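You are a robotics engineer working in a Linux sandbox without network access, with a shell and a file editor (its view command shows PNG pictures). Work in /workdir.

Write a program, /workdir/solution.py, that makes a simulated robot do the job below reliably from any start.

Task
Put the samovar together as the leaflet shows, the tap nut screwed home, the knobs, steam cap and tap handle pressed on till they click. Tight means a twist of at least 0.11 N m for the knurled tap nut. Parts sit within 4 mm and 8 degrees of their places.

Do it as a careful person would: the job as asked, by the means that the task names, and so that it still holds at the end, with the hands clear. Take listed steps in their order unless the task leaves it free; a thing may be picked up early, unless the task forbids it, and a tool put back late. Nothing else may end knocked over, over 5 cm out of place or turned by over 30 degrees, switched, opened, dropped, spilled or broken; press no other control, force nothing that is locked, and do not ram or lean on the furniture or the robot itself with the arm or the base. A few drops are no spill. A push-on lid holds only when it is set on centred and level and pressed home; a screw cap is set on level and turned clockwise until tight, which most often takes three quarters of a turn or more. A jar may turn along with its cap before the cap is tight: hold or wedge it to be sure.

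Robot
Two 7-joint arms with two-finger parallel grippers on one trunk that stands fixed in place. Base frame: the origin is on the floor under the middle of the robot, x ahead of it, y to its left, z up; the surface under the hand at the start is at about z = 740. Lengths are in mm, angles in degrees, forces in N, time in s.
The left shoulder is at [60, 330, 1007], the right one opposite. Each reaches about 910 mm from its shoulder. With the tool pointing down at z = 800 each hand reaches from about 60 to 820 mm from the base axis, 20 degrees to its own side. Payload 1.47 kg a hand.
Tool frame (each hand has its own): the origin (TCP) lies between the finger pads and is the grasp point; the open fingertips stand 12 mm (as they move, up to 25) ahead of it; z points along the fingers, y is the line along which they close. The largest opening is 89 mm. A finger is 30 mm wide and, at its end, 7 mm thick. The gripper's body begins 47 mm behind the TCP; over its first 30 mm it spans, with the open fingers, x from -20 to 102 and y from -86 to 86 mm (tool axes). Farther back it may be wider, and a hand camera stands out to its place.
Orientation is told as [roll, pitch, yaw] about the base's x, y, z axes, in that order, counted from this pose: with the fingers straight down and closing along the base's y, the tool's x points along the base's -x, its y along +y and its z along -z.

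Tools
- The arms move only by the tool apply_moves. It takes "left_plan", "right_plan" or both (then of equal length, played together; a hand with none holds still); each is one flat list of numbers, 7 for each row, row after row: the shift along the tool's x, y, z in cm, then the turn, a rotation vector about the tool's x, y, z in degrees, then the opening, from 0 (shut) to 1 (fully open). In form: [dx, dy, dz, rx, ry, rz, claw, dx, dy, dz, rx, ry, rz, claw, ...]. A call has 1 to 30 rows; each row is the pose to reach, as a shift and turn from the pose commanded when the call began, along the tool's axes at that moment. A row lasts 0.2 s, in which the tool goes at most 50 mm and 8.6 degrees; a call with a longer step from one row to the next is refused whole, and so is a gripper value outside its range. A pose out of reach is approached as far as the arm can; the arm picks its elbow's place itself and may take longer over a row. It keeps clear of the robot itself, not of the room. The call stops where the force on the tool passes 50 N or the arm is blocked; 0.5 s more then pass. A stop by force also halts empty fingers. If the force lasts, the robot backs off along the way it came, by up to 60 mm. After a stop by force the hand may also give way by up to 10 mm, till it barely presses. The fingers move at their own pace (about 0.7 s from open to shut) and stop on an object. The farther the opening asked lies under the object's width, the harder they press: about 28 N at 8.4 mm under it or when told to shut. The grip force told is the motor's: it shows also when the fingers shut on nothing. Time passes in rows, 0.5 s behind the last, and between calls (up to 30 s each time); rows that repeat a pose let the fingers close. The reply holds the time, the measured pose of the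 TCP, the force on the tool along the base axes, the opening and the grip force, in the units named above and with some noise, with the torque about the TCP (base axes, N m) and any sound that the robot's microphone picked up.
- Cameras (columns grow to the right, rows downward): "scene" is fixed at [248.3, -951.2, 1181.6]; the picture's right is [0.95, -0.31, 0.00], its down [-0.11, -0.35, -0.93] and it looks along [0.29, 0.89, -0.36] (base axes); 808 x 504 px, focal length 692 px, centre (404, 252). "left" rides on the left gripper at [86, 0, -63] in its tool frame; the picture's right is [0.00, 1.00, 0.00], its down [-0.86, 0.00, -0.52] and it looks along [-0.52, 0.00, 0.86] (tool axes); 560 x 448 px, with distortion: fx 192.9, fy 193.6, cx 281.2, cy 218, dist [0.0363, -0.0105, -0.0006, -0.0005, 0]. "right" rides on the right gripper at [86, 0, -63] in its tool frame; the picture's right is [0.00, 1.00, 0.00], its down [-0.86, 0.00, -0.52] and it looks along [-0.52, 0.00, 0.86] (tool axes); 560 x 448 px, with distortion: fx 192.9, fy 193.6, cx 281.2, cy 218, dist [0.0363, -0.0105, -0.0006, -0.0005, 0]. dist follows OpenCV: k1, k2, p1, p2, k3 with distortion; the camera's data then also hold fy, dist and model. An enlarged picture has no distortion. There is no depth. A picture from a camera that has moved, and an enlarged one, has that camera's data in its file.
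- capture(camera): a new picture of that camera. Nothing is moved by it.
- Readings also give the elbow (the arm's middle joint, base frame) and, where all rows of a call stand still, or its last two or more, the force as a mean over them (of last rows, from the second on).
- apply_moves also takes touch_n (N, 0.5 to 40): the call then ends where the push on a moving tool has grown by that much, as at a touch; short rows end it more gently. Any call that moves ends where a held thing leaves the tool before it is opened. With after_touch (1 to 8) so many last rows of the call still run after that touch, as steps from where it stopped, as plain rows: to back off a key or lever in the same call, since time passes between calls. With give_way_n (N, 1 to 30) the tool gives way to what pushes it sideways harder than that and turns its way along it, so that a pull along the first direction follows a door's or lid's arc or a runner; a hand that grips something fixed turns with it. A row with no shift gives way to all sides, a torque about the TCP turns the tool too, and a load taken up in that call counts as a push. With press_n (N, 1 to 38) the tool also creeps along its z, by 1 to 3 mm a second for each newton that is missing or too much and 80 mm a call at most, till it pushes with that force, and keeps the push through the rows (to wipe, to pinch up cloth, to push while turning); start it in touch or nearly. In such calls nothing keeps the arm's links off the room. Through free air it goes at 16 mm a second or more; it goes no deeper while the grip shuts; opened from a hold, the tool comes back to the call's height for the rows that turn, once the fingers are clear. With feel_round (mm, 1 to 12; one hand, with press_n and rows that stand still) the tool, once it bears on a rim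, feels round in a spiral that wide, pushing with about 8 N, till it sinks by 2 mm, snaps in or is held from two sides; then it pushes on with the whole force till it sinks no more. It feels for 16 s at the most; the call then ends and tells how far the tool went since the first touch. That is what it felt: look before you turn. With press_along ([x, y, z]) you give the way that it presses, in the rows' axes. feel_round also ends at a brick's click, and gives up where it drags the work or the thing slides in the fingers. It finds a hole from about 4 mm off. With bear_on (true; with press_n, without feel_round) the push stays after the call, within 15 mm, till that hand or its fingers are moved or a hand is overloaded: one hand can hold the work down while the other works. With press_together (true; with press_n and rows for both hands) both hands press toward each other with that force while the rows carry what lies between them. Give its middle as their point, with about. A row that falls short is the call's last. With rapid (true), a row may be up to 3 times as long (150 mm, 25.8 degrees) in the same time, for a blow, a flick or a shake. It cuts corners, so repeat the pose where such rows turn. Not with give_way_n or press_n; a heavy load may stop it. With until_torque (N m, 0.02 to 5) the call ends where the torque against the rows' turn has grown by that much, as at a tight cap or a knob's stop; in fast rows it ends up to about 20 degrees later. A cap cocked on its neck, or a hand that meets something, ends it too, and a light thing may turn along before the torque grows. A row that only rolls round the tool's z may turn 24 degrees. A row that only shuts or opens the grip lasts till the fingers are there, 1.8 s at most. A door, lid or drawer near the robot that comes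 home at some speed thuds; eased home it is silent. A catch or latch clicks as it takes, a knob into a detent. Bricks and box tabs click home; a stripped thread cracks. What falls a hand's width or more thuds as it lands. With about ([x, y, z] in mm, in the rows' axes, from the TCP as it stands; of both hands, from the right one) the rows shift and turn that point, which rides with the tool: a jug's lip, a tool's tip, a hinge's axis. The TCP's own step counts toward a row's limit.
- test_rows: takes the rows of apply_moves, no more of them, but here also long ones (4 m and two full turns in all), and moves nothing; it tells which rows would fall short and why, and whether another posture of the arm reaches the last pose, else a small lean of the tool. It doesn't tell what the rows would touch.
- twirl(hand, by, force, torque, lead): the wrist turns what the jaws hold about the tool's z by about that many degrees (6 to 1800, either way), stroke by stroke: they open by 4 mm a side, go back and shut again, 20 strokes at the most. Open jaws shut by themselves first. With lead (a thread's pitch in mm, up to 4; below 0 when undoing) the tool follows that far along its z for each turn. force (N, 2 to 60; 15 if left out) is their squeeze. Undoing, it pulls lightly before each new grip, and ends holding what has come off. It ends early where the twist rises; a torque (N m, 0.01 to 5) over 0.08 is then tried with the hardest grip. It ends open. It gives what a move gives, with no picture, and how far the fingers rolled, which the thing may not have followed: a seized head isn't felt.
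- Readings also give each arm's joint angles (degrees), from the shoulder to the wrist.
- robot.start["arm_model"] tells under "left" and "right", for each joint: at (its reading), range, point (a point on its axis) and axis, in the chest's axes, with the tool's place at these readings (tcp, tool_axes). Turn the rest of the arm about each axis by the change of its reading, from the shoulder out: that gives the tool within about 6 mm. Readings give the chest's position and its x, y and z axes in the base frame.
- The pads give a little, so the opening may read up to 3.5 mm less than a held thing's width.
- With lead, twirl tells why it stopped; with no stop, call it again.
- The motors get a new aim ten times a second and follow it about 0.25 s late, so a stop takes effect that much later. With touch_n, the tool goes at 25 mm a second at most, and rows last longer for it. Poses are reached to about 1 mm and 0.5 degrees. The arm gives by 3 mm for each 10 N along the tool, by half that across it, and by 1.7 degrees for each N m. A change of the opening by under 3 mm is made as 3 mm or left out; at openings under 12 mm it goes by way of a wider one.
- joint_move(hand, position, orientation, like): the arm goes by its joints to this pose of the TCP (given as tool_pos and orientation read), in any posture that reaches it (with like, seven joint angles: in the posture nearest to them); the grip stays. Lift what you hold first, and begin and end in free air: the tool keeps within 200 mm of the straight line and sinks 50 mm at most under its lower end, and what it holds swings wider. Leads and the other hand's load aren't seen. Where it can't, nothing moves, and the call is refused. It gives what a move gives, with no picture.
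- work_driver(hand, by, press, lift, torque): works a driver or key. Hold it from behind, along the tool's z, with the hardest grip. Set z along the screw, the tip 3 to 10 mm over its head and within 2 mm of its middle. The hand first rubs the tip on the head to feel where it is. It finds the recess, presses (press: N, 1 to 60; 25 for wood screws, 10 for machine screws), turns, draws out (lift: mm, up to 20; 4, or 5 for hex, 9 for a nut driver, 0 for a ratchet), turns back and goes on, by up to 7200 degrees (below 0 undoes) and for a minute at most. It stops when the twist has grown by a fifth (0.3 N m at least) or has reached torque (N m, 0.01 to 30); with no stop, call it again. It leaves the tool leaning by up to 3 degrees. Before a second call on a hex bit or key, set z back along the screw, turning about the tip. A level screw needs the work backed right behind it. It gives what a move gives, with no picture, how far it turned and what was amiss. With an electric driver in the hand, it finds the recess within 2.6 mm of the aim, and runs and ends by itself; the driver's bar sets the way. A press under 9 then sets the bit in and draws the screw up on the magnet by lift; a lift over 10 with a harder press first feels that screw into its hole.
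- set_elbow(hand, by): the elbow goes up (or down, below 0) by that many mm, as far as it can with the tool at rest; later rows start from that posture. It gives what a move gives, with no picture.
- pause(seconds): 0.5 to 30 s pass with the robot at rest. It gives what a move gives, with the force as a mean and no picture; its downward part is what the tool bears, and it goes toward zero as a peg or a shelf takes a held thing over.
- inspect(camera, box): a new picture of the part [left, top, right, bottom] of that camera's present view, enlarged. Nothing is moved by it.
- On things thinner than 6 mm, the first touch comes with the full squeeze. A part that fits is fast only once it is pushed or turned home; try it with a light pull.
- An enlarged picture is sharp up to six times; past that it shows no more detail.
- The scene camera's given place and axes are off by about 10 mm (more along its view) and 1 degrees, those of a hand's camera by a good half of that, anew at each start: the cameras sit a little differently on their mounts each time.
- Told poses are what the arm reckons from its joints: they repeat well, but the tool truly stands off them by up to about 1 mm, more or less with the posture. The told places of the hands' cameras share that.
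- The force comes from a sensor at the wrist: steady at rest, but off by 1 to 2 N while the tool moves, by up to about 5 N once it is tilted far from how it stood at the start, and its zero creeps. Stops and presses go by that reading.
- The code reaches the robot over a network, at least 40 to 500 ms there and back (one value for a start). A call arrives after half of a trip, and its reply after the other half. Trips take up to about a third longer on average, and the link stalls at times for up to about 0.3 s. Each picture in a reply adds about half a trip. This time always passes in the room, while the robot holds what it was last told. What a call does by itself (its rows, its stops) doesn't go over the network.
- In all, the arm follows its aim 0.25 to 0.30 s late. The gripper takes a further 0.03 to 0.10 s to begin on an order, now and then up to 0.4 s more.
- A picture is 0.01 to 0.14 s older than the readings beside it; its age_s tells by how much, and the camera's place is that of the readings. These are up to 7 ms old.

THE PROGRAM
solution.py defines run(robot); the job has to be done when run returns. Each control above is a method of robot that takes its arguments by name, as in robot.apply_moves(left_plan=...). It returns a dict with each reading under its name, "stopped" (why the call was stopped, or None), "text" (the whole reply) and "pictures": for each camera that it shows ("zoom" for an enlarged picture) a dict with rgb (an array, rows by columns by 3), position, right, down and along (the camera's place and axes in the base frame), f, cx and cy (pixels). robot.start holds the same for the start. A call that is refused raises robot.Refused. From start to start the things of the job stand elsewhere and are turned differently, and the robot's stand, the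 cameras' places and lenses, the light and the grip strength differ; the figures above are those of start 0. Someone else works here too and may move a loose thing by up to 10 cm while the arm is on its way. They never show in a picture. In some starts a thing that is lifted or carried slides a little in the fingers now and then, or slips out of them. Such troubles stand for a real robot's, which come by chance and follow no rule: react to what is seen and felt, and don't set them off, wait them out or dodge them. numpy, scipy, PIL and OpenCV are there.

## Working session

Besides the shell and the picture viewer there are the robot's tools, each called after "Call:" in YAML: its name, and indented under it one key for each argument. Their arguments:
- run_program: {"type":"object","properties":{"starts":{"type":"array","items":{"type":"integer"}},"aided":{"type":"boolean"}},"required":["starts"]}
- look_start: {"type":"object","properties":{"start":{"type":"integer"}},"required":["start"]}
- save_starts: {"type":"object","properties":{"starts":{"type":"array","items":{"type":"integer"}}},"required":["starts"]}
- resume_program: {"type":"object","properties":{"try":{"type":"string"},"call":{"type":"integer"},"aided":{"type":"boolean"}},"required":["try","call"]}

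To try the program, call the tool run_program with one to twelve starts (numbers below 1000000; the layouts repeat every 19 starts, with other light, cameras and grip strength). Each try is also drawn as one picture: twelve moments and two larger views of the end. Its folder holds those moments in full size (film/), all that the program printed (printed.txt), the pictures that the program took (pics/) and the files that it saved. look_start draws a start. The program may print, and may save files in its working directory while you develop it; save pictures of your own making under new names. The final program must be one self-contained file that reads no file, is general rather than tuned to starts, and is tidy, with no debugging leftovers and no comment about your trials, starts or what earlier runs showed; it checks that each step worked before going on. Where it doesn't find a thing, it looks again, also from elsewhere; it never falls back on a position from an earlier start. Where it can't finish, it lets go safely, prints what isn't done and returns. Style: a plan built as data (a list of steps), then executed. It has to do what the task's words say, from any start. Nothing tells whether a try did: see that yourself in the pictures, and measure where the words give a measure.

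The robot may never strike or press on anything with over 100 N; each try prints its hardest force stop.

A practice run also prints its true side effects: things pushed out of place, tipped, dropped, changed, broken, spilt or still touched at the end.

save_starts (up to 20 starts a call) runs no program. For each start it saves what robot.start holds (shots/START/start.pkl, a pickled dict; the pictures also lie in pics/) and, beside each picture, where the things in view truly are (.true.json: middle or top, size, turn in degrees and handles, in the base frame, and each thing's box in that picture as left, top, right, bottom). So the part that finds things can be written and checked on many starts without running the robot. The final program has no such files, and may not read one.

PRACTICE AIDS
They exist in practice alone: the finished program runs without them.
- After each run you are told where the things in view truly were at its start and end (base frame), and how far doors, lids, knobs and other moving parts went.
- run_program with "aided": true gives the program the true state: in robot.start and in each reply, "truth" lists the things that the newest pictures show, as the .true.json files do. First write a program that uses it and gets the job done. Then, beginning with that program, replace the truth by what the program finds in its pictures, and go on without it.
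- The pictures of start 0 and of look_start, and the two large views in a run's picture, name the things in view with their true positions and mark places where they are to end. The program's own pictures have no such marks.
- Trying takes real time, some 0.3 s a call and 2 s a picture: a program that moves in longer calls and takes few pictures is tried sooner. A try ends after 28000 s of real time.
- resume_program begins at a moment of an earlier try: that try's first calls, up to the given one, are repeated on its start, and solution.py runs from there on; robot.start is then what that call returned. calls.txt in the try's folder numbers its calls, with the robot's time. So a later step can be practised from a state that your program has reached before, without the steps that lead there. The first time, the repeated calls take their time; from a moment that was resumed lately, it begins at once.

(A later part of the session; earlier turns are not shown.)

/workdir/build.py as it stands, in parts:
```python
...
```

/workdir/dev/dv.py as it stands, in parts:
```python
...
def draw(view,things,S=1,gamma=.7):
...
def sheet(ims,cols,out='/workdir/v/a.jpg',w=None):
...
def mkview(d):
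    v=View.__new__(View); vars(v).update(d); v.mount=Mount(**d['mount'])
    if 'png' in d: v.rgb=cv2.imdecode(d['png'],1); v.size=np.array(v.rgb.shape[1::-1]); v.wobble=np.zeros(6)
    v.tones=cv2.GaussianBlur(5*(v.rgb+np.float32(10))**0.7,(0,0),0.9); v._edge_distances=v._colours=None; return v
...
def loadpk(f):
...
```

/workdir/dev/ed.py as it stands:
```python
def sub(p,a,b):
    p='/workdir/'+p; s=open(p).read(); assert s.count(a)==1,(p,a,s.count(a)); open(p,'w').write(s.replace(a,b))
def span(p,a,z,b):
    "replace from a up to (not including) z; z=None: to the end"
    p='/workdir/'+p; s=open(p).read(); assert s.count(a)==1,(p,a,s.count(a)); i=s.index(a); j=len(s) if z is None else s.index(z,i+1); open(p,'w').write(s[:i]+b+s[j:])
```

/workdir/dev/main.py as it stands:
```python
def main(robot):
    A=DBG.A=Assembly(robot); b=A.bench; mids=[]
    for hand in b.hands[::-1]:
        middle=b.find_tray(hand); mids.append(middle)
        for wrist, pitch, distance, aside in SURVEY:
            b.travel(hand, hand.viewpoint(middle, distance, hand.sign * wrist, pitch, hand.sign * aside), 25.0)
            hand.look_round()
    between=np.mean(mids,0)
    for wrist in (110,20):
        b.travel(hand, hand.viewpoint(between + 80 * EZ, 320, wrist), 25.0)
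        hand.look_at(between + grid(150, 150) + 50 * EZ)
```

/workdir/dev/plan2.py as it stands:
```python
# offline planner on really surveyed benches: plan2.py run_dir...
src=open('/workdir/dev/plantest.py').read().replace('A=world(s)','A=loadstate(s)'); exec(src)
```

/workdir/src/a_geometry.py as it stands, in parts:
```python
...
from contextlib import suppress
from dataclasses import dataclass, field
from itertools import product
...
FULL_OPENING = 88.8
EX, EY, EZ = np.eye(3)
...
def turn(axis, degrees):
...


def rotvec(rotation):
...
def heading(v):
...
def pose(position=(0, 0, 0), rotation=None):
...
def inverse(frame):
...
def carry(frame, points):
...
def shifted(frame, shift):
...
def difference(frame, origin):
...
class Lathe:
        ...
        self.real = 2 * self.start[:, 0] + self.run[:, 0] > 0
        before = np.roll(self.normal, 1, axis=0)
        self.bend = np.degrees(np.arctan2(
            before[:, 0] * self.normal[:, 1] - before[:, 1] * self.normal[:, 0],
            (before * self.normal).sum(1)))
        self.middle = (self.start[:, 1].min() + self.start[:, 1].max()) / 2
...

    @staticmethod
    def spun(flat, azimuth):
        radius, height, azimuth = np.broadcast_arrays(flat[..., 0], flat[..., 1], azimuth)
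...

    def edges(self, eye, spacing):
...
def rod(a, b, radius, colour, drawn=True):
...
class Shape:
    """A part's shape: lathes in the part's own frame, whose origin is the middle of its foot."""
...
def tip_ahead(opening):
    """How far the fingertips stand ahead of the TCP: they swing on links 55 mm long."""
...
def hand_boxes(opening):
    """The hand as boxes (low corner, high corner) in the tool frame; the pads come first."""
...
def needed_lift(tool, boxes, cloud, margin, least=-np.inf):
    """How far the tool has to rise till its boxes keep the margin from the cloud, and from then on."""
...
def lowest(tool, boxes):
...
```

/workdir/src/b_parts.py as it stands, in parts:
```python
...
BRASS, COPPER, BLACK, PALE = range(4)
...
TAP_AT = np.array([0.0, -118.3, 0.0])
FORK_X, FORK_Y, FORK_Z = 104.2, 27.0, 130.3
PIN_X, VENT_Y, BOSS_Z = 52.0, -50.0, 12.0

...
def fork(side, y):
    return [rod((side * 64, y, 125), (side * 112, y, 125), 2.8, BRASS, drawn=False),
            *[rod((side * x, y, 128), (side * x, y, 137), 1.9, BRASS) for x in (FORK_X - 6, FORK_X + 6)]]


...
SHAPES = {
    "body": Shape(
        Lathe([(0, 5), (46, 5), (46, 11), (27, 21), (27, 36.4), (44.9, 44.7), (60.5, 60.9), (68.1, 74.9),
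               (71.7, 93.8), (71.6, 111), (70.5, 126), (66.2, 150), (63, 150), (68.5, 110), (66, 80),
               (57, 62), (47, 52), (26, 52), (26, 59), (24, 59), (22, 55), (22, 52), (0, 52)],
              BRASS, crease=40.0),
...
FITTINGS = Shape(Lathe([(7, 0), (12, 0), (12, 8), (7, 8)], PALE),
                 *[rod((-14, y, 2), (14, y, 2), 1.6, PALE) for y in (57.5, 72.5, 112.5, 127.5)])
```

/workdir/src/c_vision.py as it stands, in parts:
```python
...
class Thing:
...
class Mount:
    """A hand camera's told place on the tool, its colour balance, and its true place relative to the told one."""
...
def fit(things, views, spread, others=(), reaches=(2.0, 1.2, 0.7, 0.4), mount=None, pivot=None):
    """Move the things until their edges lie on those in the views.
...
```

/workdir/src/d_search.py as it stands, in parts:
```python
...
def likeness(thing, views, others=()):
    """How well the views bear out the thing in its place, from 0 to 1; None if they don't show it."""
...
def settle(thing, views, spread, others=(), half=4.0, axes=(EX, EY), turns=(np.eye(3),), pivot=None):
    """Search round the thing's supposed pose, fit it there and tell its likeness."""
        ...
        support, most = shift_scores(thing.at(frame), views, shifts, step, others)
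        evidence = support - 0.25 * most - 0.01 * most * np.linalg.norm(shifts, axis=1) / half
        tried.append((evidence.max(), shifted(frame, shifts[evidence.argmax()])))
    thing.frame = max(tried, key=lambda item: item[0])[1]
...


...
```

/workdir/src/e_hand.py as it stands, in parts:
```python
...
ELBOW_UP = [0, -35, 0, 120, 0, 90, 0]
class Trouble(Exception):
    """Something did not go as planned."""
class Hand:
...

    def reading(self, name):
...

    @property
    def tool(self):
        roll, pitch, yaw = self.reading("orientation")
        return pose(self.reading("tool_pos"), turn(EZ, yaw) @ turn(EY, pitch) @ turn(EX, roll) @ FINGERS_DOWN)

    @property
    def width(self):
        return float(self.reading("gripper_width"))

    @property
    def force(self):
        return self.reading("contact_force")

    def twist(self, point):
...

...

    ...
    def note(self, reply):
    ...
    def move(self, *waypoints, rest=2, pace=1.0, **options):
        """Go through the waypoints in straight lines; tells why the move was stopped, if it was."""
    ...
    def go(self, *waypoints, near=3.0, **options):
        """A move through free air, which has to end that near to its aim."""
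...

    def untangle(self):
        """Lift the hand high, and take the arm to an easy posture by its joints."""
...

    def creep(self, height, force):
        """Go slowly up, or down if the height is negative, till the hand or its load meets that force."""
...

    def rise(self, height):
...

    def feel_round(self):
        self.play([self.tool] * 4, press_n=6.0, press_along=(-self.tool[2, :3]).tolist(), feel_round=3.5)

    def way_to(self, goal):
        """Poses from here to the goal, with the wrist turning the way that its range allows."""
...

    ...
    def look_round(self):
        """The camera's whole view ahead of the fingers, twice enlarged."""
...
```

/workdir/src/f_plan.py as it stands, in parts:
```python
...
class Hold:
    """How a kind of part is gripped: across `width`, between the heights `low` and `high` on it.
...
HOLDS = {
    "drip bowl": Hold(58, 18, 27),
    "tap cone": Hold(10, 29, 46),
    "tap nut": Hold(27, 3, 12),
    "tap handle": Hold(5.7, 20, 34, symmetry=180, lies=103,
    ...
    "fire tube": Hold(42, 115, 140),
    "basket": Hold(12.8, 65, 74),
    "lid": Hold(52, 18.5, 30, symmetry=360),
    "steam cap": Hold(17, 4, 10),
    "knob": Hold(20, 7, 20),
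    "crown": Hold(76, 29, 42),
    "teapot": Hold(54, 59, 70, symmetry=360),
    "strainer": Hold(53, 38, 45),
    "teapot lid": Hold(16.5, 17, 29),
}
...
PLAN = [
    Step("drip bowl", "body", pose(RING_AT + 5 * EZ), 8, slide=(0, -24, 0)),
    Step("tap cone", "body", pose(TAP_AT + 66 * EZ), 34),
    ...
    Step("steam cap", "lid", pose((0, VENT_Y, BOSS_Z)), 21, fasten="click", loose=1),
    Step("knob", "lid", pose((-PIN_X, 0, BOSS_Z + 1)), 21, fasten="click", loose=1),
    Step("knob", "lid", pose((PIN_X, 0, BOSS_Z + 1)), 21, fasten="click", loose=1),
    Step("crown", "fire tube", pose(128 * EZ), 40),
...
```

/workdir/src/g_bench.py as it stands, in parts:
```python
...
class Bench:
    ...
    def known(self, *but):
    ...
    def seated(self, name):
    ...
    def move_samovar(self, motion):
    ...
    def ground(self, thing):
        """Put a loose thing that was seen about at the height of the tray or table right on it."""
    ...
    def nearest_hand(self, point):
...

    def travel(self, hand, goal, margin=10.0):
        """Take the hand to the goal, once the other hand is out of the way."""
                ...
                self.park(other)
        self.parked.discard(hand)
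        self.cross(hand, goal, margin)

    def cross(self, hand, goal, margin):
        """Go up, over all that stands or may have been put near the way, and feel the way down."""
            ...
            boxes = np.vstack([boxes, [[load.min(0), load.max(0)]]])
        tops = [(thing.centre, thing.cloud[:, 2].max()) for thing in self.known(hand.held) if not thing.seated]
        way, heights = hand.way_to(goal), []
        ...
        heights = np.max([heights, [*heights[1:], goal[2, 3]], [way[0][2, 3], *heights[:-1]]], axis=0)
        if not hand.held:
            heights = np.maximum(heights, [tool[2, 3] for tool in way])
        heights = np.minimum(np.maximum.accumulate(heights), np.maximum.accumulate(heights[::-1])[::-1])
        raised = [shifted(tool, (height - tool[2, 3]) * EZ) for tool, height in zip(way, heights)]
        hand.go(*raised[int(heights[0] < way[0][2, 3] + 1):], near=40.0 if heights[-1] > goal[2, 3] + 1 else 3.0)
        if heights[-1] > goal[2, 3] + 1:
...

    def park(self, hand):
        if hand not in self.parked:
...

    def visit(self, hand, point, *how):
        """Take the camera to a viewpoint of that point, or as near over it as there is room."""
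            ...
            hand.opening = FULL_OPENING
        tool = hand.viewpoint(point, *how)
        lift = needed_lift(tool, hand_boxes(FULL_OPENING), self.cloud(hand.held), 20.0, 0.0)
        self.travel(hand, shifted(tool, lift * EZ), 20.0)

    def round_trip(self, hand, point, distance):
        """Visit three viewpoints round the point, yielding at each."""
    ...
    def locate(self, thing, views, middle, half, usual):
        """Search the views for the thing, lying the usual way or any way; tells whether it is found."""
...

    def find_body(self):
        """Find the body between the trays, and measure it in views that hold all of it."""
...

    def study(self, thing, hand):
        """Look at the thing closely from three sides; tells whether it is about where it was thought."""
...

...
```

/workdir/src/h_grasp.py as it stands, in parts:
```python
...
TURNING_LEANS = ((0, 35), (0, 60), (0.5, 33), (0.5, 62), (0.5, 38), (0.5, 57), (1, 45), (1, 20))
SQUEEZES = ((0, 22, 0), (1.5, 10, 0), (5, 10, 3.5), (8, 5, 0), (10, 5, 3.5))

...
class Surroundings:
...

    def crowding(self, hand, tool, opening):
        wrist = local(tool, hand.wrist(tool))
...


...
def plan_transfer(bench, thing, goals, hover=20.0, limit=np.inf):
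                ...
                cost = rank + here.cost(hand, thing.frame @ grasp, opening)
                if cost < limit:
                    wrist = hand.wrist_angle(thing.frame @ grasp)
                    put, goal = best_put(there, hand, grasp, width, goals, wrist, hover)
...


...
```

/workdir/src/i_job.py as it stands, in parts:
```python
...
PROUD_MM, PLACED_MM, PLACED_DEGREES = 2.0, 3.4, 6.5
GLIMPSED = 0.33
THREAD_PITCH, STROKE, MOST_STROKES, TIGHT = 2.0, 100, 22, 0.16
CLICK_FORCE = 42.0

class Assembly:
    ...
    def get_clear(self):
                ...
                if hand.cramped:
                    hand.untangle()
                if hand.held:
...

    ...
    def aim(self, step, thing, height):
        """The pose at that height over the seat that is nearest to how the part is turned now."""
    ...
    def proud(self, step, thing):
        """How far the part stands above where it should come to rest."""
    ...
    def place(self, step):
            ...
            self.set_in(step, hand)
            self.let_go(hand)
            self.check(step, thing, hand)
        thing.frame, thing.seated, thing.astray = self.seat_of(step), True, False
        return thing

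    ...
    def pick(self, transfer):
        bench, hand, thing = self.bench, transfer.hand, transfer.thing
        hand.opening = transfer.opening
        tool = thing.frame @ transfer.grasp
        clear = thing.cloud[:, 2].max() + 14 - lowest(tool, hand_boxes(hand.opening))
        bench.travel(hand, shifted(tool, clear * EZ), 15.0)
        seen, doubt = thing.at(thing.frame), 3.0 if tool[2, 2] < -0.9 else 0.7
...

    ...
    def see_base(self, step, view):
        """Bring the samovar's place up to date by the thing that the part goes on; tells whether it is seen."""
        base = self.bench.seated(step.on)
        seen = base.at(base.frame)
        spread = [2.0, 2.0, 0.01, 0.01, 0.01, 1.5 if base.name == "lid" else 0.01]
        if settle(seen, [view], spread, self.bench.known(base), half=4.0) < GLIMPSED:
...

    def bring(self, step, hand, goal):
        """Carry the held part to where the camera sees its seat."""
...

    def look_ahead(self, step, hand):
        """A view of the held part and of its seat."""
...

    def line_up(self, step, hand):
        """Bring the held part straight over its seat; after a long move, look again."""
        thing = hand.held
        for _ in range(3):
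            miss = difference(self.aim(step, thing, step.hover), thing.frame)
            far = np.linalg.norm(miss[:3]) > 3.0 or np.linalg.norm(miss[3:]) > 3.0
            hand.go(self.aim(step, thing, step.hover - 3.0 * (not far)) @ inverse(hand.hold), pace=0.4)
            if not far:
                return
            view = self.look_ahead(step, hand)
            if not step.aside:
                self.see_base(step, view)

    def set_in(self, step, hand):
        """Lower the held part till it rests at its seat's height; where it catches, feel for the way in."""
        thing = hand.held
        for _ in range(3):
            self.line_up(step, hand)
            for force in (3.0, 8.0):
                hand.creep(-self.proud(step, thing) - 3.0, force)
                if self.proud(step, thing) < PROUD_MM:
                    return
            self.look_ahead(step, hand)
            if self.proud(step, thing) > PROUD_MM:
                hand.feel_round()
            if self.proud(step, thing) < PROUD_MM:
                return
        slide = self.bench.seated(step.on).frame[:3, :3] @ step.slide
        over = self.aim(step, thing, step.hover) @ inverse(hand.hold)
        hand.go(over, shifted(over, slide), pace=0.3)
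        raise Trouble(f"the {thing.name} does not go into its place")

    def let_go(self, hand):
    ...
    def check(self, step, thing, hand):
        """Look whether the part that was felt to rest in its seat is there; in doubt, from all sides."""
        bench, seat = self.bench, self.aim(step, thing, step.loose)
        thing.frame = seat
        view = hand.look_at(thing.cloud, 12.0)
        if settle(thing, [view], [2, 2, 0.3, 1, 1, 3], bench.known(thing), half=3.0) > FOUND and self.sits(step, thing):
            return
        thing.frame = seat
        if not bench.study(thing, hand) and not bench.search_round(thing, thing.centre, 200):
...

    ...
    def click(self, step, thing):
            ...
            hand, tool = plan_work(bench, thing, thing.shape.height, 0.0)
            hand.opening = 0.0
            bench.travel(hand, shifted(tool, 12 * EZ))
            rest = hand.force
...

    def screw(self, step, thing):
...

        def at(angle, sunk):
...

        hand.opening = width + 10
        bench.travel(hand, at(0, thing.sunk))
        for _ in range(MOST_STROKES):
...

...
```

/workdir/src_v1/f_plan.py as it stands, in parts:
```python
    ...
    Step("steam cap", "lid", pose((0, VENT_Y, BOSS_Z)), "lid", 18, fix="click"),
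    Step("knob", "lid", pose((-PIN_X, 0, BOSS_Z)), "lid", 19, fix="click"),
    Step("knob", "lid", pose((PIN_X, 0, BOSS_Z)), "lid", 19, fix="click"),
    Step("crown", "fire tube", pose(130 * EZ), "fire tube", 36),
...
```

View /workdir/v/a.jpg

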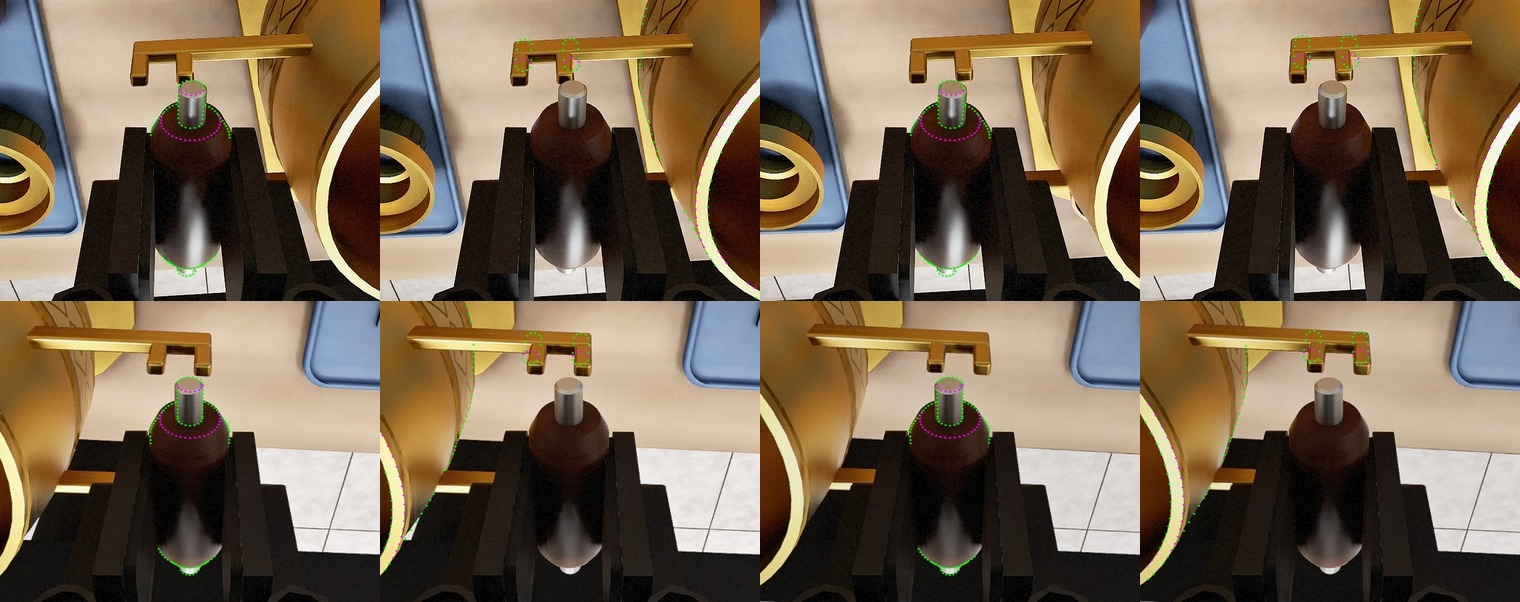

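```bash
cd /workdir; export OMP_NUM_THREADS=1; cat > /tmp/e.py <<'EOF'
exec(open('/workdir/dev/ed.py').read())
J='src/i_job.py'; B='src/g_bench.py'; H='src/e_hand.py'; P='src/f_plan.py'
span(J,'''        seen = base.at(base.frame)
        spread = [2.0''','    def bring','''        seen, play = base.at(base.frame), {"body": 4, "lid": 8}.get(base.name, 0)
        if settle(seen, [view], [2.0, 2.0, 0.01, 0.01, 0.01, 0.01 + play / 4], self.bench.known(base), half=4.0,
                  turns=[turn(EZ, angle) for angle in range(-play, play + 1)]) < GLIMPSED:
            return False
        motion = seen.frame @ inverse(base.frame) if base.name == "body" else pose((seen.frame - base.frame)[:3, 3])
        self.bench.move_samovar(motion)
        base.frame = seen.frame
        return True

''')
span(J,'    def line_up','        slide = self.bench.seated(step.on)','''    def line_up(self, step, hand):
        """Bring the held part over its seat, looking again after each move."""
        thing = hand.held
        for _ in range(3):
            if np.abs(difference(self.aim(step, thing, step.hover), thing.frame)).max() < 3.0:
                return
            hand.go(self.aim(step, thing, step.hover) @ inverse(hand.hold), pace=0.4)
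            view = self.look_ahead(step, hand)
            if not step.aside:
                self.see_base(step, view)

    def lower(self, step, hand, force, aside, hop=0.0):
        """Lower the held part gently, a little aside and after a hop; tells whether it got down to its seat."""
        thing = hand.held
        tools = [shifted(self.aim(step, thing, step.loose + height), aside) @ inverse(hand.hold)
                 for height in (self.proud(step, thing) + hop, -3.0)]
        hand.move(*[shifted(hand.tool, hop * EZ)] * (hop > 0), *tools, touch_n=force, pace=0.06, rest=0)
        return hand.clicks or self.proud(step, thing) < PROUD_MM

    def set_in(self, step, hand):
        """Lower the held part into its seat; where it catches, try in wider and wider rings round it."""
        thing = hand.held
        for radius in PECKS:
            self.line_up(step, hand)
            if self.lower(step, hand, 3.0, 0.0) or self.lower(step, hand, 8.0, 0.0):
                return
            self.look_ahead(step, hand)
            for angle in (0, 180, 60, 240, 120, 300):
                if self.lower(step, hand, 5.0, radius * turn(EZ, angle)[:, 0], hop=2.5):
                    return
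''')
sub(J,'GLIMPSED = 0.33\n','GLIMPSED = 0.33\nPECKS = (0.7, 1.6, 2.8)\n')
sub(J,'''            self.let_go(hand)
            self.check(step, thing, hand)''','''            self.let_go(hand)
            if not hand.clicks:
                self.check(step, thing, hand)''')
sub(J,'''            return
        thing.frame = seat
        if not bench.study''','''            return
        thing.frame = seat
        bench.find_body()
        thing.frame = seat = self.aim(step, thing, step.loose)
        if not bench.study''')
span(H,'    def feel_round','    def way_to','')
sub(J,'''        hand.opening = transfer.opening
        tool = thing.frame @ transfer.grasp
        clear = thing.cloud[:, 2].max() + 14 - lowest(tool, hand_boxes(hand.opening))
        bench.travel(hand, shifted(tool, clear * EZ), 15.0)''','''        tool = thing.frame @ transfer.grasp
        clear = thing.cloud[:, 2].max() + 14 - lowest(tool, hand_boxes(transfer.opening))
        bench.travel(hand, shifted(tool, clear * EZ), 15.0, transfer.opening)''')
sub(J,'''            hand.opening = 0.0
            bench.travel(hand, shifted(tool, 12 * EZ))''','''            bench.travel(hand, shifted(tool, 12 * EZ), opening=0.0)''')
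sub(J,'''        hand.opening = width + 10
        bench.travel(hand, at(0, thing.sunk))''','''        bench.travel(hand, at(0, thing.sunk), opening=width + 10)''')
sub(B,'def travel(self, hand, goal, margin=10.0):','def travel(self, hand, goal, margin=10.0, opening=FULL_OPENING):')
sub(B,'self.cross(hand, goal, margin)\n','self.cross(hand, goal, margin, opening)\n')
span(B,'    def cross(self','        tops = [','''    def cross(self, hand, goal, margin, opening=FULL_OPENING):
        """Go up, over all that stands or may have been put near the way, and feel the way down.

        Empty fingers go to the opening on the way.
        """
        widths = [hand.width] if hand.held else np.linspace(hand.width, opening, 3)
        boxes, cloud = np.vstack([hand_boxes(width) for width in widths]), self.cloud(hand.held)
        load = (carry(hand.hold, hand.held.shape.cloud) if hand.held
                else np.vstack([corners for width in widths for corners in hand_boxes(width)[:6:5]]))
        boxes = np.vstack([boxes, [[load.min(0), load.max(0)]]])
''')
sub(B,'''        hand.go(*raised[int(heights[0] < way[0][2, 3] + 1):], near=''','''        if heights[0] > way[0][2, 3] + 1:
            hand.go(raised[0], near=40.0, rest=0)
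        if not hand.held:
            hand.opening = opening
        hand.go(*raised[1:], near=''')
sub(B,'''        if not hand.held:
            hand.opening = FULL_OPENING
        tool = hand.viewpoint''','''        tool = hand.viewpoint''')
sub(B,'hand_boxes(width)[:6:5]','hand_boxes(width)[:2]')
span(B,'    def find_body','    def study','''    def samovar(self):
        """The body and all that sits on it, as one thing."""
        if self.body.frame is None:
            return self.body
        lathes = [lathe.moved(inverse(self.body.frame) @ thing.frame)
                  for thing in self.things if thing.seated for lathe in thing.shape.lathes]
        return Thing("body", Shape(*lathes), self.body.frame, seated=True)

    def find_body(self):
        """Find the samovar between the trays, and measure it and its lid's turn in views that hold all of it."""
        between = np.mean([tray[:3, 3] for tray in self.trays], axis=0) + 60 * EX
        samovar, hand, views = self.samovar(), self.nearest_hand(between), []
        for _ in self.round_trip(hand, between + samovar.shape.centre, 330):
            views.append(hand.look_round())
            if len(views) > 1 and self.locate(samovar, views, between, 160, usual=True):
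                self.ground(samovar)
                self.move_samovar(samovar.frame @ inverse(self.body.frame))
                for lid in (thing for thing in self.things if thing.seated and thing.name == "lid"):
                    settle(lid, views, [1, 1, 0.01, 0.01, 0.01, 3], self.known(lid), half=1.0,
                           turns=[turn(EZ, angle) for angle in range(-40, 41, 2)])
                return
        raise Trouble("the samovar's body is not to be seen")

''')
sub('src/a_geometry.py','''    @staticmethod
    def spun''','''    def moved(self, motion):
        other = copy(self)
        other.frame = motion @ self.frame
        return other

    @staticmethod
    def spun''')
sub('src/a_geometry.py','from dataclasses','from copy import copy\nfrom dataclasses')
sub('src/d_search.py','''        evidence = support - 0.25 * most - 0.01 * most * np.linalg.norm(shifts, axis=1) / half
''','''        far = np.linalg.norm(shifts, axis=1) / half + min(1.0, np.linalg.norm(rotvec(rotation)) / 4)
        evidence = support - (0.25 + 0.01 * far) * most
''')
sub('src/b_parts.py','52.0, -50.0, 12.0','52.0, -50.0, 13.0')
sub(P,'(-PIN_X, 0, BOSS_Z + 1)','(-PIN_X, 0, BOSS_Z)'); sub(P,'((PIN_X, 0, BOSS_Z + 1)','((PIN_X, 0, BOSS_Z)')
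sub(P,'RING_AT + 5 * EZ), 8,','RING_AT + 5.8 * EZ), 7.5,')
for a,b in (('Hold(58, 18,','Hold(58, 8,'),('Hold(10, 29,','Hold(10, 26,'),('Hold(27, 3, 12','Hold(27, 1.5, 12'),('Hold(12.8, 65,','Hold(12.8, 63.5,'),('Hold(52, 18.5,','Hold(52, 17,'),('Hold(17, 4,','Hold(17, 1.5,'),('Hold(20, 7,','Hold(20, 3,'),('Hold(76, 29,','Hold(76, 20,'),('Hold(53, 38,','Hold(53, 37,'),('Hold(16.5, 17,','Hold(16.5, 15.5,')): sub(P,a,b)
EOF
python3 /tmp/e.py
cat > /tmp/fork.py <<'EOF'
exec(open('/workdir/dev/dv.py').read())
SHAPES['fittings']=FITTINGS
V=[]
for d in sorted(glob.glob('/workdir/runs/015_*')):
    for f in sorted(glob.glob(d+'/o*follow_slide_grip.pk'))[::4]:
        for g in glob.glob(d+'/'+f.split('/')[-1].split('_')[0]+'_*see_base_body.pk'): V.append(loadpk(g))
V=V[:10]; base=SHAPES['body'].lathes[:7]
def shape(p):
    x0,x1,Y,za,ra,zt,rp=p
    return Shape(*base,*[l for s,y in product((-1,1),(-Y,Y)) for l in [rod((s*68,y,za),(s*(x1+rp),y,za),ra,BRASS),*[rod((s*x,y,za+ra),(s*x,y,zt),rp,BRASS) for x in(x0,x1)]]])
def score(p,first=False):
    S=shape(p); r=[]
    for v,t,o,D in V:
        u=Thing('body',S,t.frame)
        if first: settle(u,[v],[2,2,.01,.01,.01,2],o,turns=[turn(EZ,a) for a in range(-4,5)]); t.frame=u.frame
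        else: fit([u],[v],[2,2,.01,.01,.01,2],o,reaches=(1.,.5))
        r.append(likeness(u,[v],o))
    return np.mean(r)
p=np.array([98.7,110,27,125,2.7,137.5,1.7]); score(p,True); best=score(p); print(len(V),best)
for it in range(2):
  for i,st in enumerate([.3,.3,.6,.5,.25,.6,.15]):
    for sg in(1,-1):
        while True:
            q=p.copy(); q[i]+=sg*st; s=score(q)
            if s<=best+.0005: break
            p,best=q,s
  print(p,best,flush=True)
S=shape(p); score(p,True); sheet([draw(v,[Thing('body',S,t.frame)]) for v,t,o,D in V[2:8:2]],3,w=460)
EOF
timeout 500 python3 /tmp/fork.py
```

```text
10 0.6395181123419655
[ 98.7  110.6   27.   124.     2.7  137.5    1.85] 0.6752291351442634
[ 98.7  110.3   27.   124.     2.95 136.9    2.  ] 0.7007078660952806
```

View /workdir/v/a.jpg

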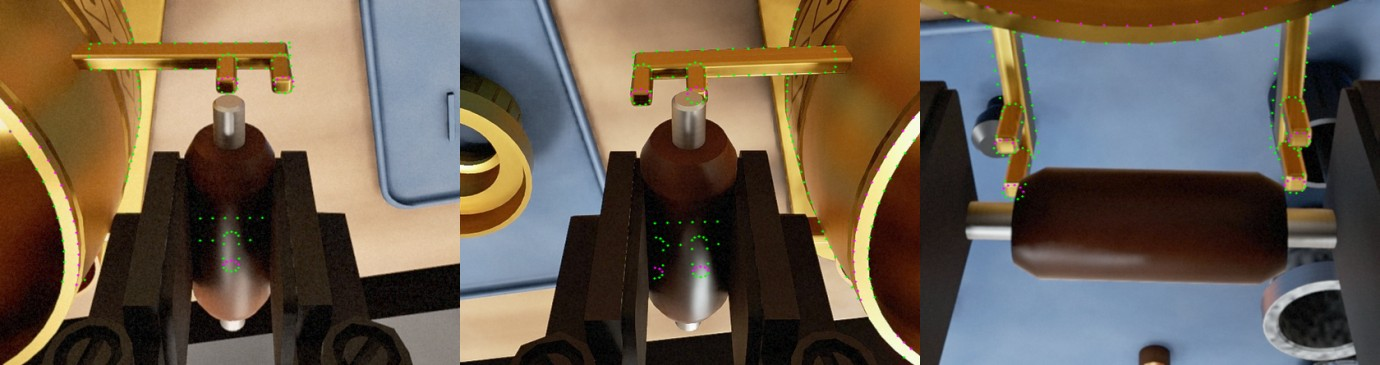

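```bash
cd /workdir; cat > /tmp/e.py <<'EOF'
exec(open('/workdir/dev/ed.py').read())
sub('src/b_parts.py','104.2, 27.0, 130.3','104.5, 27.0, 130.0')
span('src/b_parts.py','    return [rod((side * 64','def stud','''    return [rod((side * 68, y, 124.2), (side * 112, y, 124.2), 2.8, BRASS),
            *[rod((side * x, y, 127), (side * x, y, 137), 1.9, BRASS) for x in (FORK_X - 5.8, FORK_X + 5.8)]]


''')
EOF
python3 /tmp/e.py; cat > dev/moved.py <<'EOF'
# true jumps of things that lie on the trays
import pickle,sys,numpy as np
for d in sys.argv[1:]:
    start,rec=pickle.load(open(f'/workdir/runs/{d}/rec.pkl','rb')); S={}; out=[]
    for c,n,k,r in rec:
        for q in r.get('truth') or []:
            L=S.setdefault(q['name'],[]); p=np.array(q['centre'])
            if p[2]>816 or 'body' in q['name']: continue
            e=min(L,key=lambda e:np.linalg.norm(e[0]-p),default=None)
            if e is None or np.linalg.norm(e[0]-p)>2.5:
                if e is not None and c>60 and abs(p[2]-e[0][2])<5: out.append(f'{q["name"].split()[-1]} {e[1]}-{c} {(p-e[0]).astype(int)}')
                L.append([p,c])
            else: e[1]=c
    print(d[-2:],'; '.join(out[:9]))
EOF
python3 dev/moved.py $(cd runs; ls -d 015* | grep -v 42) | sed -E 's/ +/ /g'; grep -h "out of reach" runs/015_start{48,52,47}/log.txt | sed -E 's/ [0-9]+s r[0-9]+//; s/ F .* j7/ j7/; s/(left|right) hand out of reach, approached as far as the arm can//; s/ +/ /g' | cut -c1-200 | head -12
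```

```text
38 bowl 66-67 [ 6 -26 1]; bowl 68-69 [-4 -1 0]; bowl 70-71 [ 1 0 -3]; bowl 74-75 [ 0 -2 -4]; handle 203-204 [-2 -3 0]; handle 202-219 [-1 -2 -3]; grip 238-239 [13 -2 -1]; basket 238-239 [10 -6 0]; strainer 238-239 [13 -7 0]
39 bowl 67-68 [22 -7 1]; bowl 69-70 [ 1 1 -3]; bowl 73-74 [-1 -3 -3]; bowl 73-78 [-5 8 -3]; bowl 347-348 [-1 -3 0]; bowl 374-375 [-2 -3 0]; knob 490-491 [-2 -2 1]
40 bowl 67-68 [24 -6 -1]; bowl 103-104 [-2 -2 -1]
41 bowl 67-68 [25 -3 -1]; bowl 74-75 [ -4 -10 0]; grip 173-174 [1 3 0]; grip 173-174 [1 6 0]; handle 176-178 [ 41 149 1]; handle 180-181 [-1 -3 -1]; handle 179-198 [-1 -2 -2]; handle 202-203 [ 1 3 -1]; handle 201-220 [ 1 4 -2]
46 bowl 67-68 [-25 -1 -1]; bowl 70-71 [ 1 -1 -3]; bowl 71-72 [ 0 1 -3]; bowl 71-76 [ 3 -7 -3]; grip 171-172 [-1 4 0]; grip 171-172 [-1 3 0]; basket 171-172 [-1 5 0]; strainer 171-172 [0 4 0]; lid 171-172 [0 5 0]
47 bowl 67-68 [ 5 -23 0]; bowl 74-75 [-4 0 0]; grip 171-172 [2 2 0]; knob 171-172 [2 2 0]; handle 174-176 [ 73 147 -1]; handle 178-179 [-1 -3 0]; handle 196-200 [-2 -2 1]; handle 199-216 [2 2 1]; bowl 346-347 [-2 3 -1]
48 bowl 66-67 [25 1 -1]; bowl 73-74 [-2 6 0]; handle 180-182 [ 53 110 0]; handle 205-224 [-1 -2 -3]
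52 bowl 66-67 [24 1 1]; bowl 68-69 [-1 -1 -4]; bowl 69-70 [ 0 0 -3]; bowl 73-74 [-2 5 0]; handle 185-187 [-18 110 0]; handle 211-212 [ 1 -3 -1]; handle 210-227 [ 1 -3 -1]; bowl 73-234 [-3 1 -1]; handle 210-254 [-21 42 0]
55 bowl 66-67 [ 2 24 -1]; bowl 73-74 [ 6 -2 0]; handle 177-178 [-3 -2 -1]; handle 176-193 [-3 -1 2]; lid 276-280 [ -24 -363 2]
[375] r 17 [625.9, -1.4, 948.1] [-0.1, 0.0, -104.8] j7 -19.6 : row 15 (row 15: joint 1 at its end (1 is at the shoulder); short by 5.0 mm and 1.0 degrees)
[376] r 3 [625.8, 0.1, 948.6] [-0.2, 0.2, -104.8] j7 -19.5 : row 1 (row 1: joint 1 at its end (1 is at the shoulder); short by 4.0 mm and 0.0 degrees)
[377] r 5 {'touch_n': 10.0} [626.0, -1.6, 954.2] [-0.2, 0.2, -104.8] j7 -19.9 : row 2 (row 2: joint 1 at its end (1 is at the shoulder); short by 3.0 mm and 0.0 degrees)
[378] r 7 {'touch_n': 10.0} [625.9, -1.8, 958.3] [0.0, 0.6, -104.8] j7 -19.8 : row 1 (row 1: joint 1 at its end (1 is at the shoulder); short by 32.0 mm and 0.0 degrees)
[486] r 23 [622.9, 44.8, 1102.5] [0.2, 18.4, -150.3] j7 28.4 : row 21 (row 21: joint 1 at its end (1 is at the shoulder); short by 9.0 mm and 1.0 degrees)
[487] r 3 {'touch_n': 8.0} [622.3, 46.1, 1100.9] [0.1, 18.4, -149.9] j7 28.2 : row 1 (row 1: joint 1 at its end (1 is at the shoulder); short by 9.0 mm and 1.0 degrees)
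[488] r 3 {'touch_n': 8.0} [622.9, 47.0, 1099.6] [0.2, 18.4, -149.9] j7 28.2 : row 1 (row 1: joint 1 at its end (1 is at the shoulder); short by 8.0 mm and 1.0 degrees)
[489] r 5 {'touch_n': 10.0} [623.2, 45.1, 1104.3] [-0.1, 18.8, -150.0] j7 27.7 : row 2 (row 2: joint 1 at its end (1 is at the shoulder); short by 3.0 mm and 0.0 degrees)
[490] r 3 {'touch_n': 10.0} [623.9, 44.7, 1107.2] [-0.1, 18.8, -150.0] j7 27.3 : row 1 (row 1: joint 1 at its end (1 is at the shoulder); short by 30.0 mm and 0.0 degrees)
[800] r 17 [650.5, -58.3, 1049.1] [0.8, 7.7, 110.9] j7 85.8 : row 13 (row 13: the arm is stretched; short by 4.0 mm and 3.0 degrees)
[801] r 5 {'touch_n': 8.0} [651.2, -54.8, 1035.2] [0.6, 8.4, 104.8] j7 93.9 : row 2 (row 2: the arm is stretched; short by 13.0 mm and 7.0 degrees)
[802] r 4 {'touch_n': 8.0} [652.9, -53.3, 1028.5] [0.5, 8.7, 101.5] j7 98.7 : row 1 (row 1: the arm is stretched; short by 7.0 mm and 3.0 degrees)
```

```bash
cd /workdir; export OMP_NUM_THREADS=1; cat > /tmp/e.py <<'EOF'
exec(open('/workdir/dev/ed.py').read())
J='src/i_job.py'; B='src/g_bench.py'; H='src/e_hand.py'; G='src/h_grasp.py'
sub(G,'''    def crowding(self''','''    def lets_shut(self, tool, opening, width):
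        """Whether nothing else lies where the pads pass as they shut."""
        tip = tip_ahead(width)
        swept = np.sort([[(-16, side * (width / 2 + 1.5), tip - 38), (16, side * (opening / 2 + 2), tip + 0.5)]
                         for side in (-1, 1)], axis=1)
        return needed_lift(tool, swept, self.cloud, 0.0, 0.0) <= 0

    def crowding(self''')
sub(G,'''                if cost < limit:
                    wrist =''','''                if cost < limit and here.lets_shut(thing.frame @ grasp, opening, width):
                    wrist =''')
span(H,'    def untangle','    def creep','''    @property
    def wound_up(self):
        return self.cramped or abs(self.reading("joint angles")[0]) > 120

    def unwind(self):
        """Lift the hand high, and take the arm to an easy posture by its joints."""
        rest, self.cramped = self.shoulder + [290, self.sign * 130, 110], False
        self.rise(rest[2] - self.tool[2, 3])
        if self.tool[2, 3] > rest[2] - 50:
            self.note(self.robot.joint_move(hand=self.side, position=rest.tolist(), like=ELBOW_UP,
                                            orientation=[0, 0, heading(self.shoulder - rest)]))

''')
sub(J,'''                    hand.untangle()''','''                    self.bench.unwind(hand)''')
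sub(B,'''        self.parked.discard(hand)
        self.cross''','''        if hand.wound_up and not hand.held:
            self.unwind(hand)
        self.parked.discard(hand)
        self.cross''')
sub(B,'''    def visit(self''','''    def unwind(self, hand):
        with suppress(Trouble):
            self.park(hand)
        with suppress(hand.robot.Refused):
            hand.unwind()

    def visit(self''')
span(B,'        hand.go(*raised[1:], near=','    def park','''        hand.go(*raised[1:], near=40.0 if heights[-1] > goal[2, 3] + 1 else margin - 7)
        if heights[-1] > goal[2, 3] + 1:
            hand.go(goal, near=margin - 7, touch_n=8.0)

''')
sub(B,'self.cloud(hand.held), 20.0, 0.0)\n        self.travel(hand, shifted(tool, lift * EZ), 20.0)','self.cloud(hand.held), 24.0, 0.0)\n        self.travel(hand, shifted(tool, lift * EZ), 24.0)')
sub('dev/dv.py',"v.mount=Mount(**d['mount'])","v.mount=Mount(**{'balance':np.ones(3),**d['mount']})")
EOF
python3 /tmp/e.py
(timeout 550 python3 dev/plan2.py 015_start{38,39,40,41,55} > /tmp/a.txt 2>&1 &  timeout 550 python3 dev/plan2.py 015_start{46,47,48,52} > /tmp/b.txt 2>&1; wait); cat /tmp/a.txt /tmp/b.txt | cut -c10-400 | sed 's/tap //g'; python3 build.py
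```

```text
38 77s [560. -14.] 90 drip bowl:r7(-18,-18) handle:r2(0,0) >130 handle:r4(-33,62) >19 handle:r1(0,0) grip:r9(18,17) basket:r6(0,0) knob:r6(10,10)
39 38s [434. -36.] 170 drip bowl:r7(-18,-18) handle:r4(-38,57) >289 handle:l2(0,0) grip:r6(0,0) grip:r10(-18,-3) basket:r6(0,0) knob:r11(-32,-32)
40 13s [490.  87.] 170 drip bowl:l7(-18,-18) handle:r5(0,0) >48 handle:r4(-35,60) >264 handle:r2(0,0) basket:l5(0,0)
41 7s [562.  24.] 175 drip bowl:r7(-18,-18) handle:r1(0,0) >152 handle:l6(57,-38) >20 handle:r2(0,0) grip:r7(0,0) basket:r6(0,0) knob:r6(-10,-10) strainer:r5(0,0)
55 6s [515.  82.] -93 drip bowl:r6(-18,-18) handle:r8(-35,60) >38 handle:r1(0,0) basket:r6(0,0) knob:r6(-10,-10) strainer:r5(0,0)
46 66s [468.  -7.] 3 drip bowl:r7(-18,-18) handle:r8(0,0) >175 handle:r8(-33,62) >103 handle:r1(0,0) grip:r10(-25,-25) basket:r6(0,0) knob:l9(25,25)
47 5s [459.  27.] 102 drip bowl:l6(-18,-18) handle:l7(-35,60) >135 handle:l1(0,0) basket:r6(0,0)
48 98s [625.  51.] -179 drip bowl:r7(-18,-18) nut:r8(-18,-18) handle:r1(0,0) >103 handle:r4(60,-35) >20 handle:r1(0,0) grip:r9(-18,-18) >170 grip:r5(0,-0) basket:l8(10,10) strainer:r7(18,18) teapot lid:r6(18,18)
52 121s [719.  62.] 179 drip bowl:r6(-18,-18) handle:r2(0,0) >114 handle:r5(-33,62) >169 handle:r2(0,0) >177 grip:r6(0,30) >158 basket:l11(18,18) lid:l7(10,10) steam cap:r5(10,10) >206 steam cap:l5(10,10) >258 knob:l6(10,10) click knob:l(10) knob:r10(-25,-25) click knob:r(18) crown:l6(18,18) teapot:l7(18,18) >94 strainer:l10(25,25) >189 teapot lid:l8(25,25)
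```

```bash
cd /workdir; export OMP_NUM_THREADS=1; cat > /tmp/e.py <<'EOF'
exec(open('/workdir/dev/ed.py').read())
span('src/h_grasp.py','SQUEEZES = ((','\n','SQUEEZES = ((0, 20, 0), (1.2, 10, 0), (2.5, 14, 3), (4.5, 9, 3), (7, 5, 0), (9, 5, 3))')
sub('src/f_plan.py','Hold(58, 8,','Hold(58, 16,')
sub('src/f_plan.py','Hold(20, 3,','Hold(20, 5,')
EOF
python3 /tmp/e.py
(timeout 550 python3 dev/plan2.py 015_start{38,39,40,41,55} > /tmp/a.txt 2>&1 &  timeout 550 python3 dev/plan2.py 015_start{46,47,48} > /tmp/b.txt 2>&1; wait); cat /tmp/a.txt /tmp/b.txt | cut -c10-400 | sed 's/tap //g'; python3 build.py
```

```text
38 83s [560. -14.] 90 handle:r2(0,0) >130 handle:r4(-33,62) >19 handle:r1(0,0) grip:r7(0,0) >113 basket:r5(0,0) knob:r5(10,10)
39 34s [434. -36.] 170 handle:r4(-38,57) >289 handle:l2(0,0) grip:r6(0,0) grip:r10(-18,-3) basket:r5(0,0) knob:l8(-10,-10)
40 13s [490.  87.] 170 drip bowl:l5(0,0) handle:r5(0,0) >166 handle:r5(-35,60) >136 handle:r1(0,0) basket:l5(0,0)
41 7s [562.  24.] 175 drip bowl:r5(-10,-10) handle:r1(0,0) >152 handle:l6(57,-38) >20 handle:r2(0,0) grip:r7(0,0) basket:r5(0,0) strainer:r5(0,0)
55 6s [515.  82.] -93 handle:r7(-35,60) >38 handle:r1(0,0) basket:r5(0,0) knob:r5(-10,-10) strainer:r5(0,0)
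46 47s [468.  -7.] 3 handle:r8(0,0) >66 handle:r7(-33,62) >71 handle:r1(0,0) grip:r8(0,0) basket:r5(0,0) knob:l8(18,18)
47 5s [459.  27.] 102 handle:l7(-35,60) >135 handle:l1(0,0) basket:r5(0,0)
48 104s [625.  51.] -179 nut:r8(-18,-18) handle:r1(0,0) >103 handle:r4(60,-35) >20 handle:r1(0,0) grip:l9(0,0) grip:r5(0,-0) basket:l7(10,10) strainer:r7(18,18) teapot lid:r6(18,18)
```

```bash
cd /workdir; sed -i 's/Hold(58, 16,/Hold(58, 18,/' src/f_plan.py; python3 build.py
```

```text
(no output)
```

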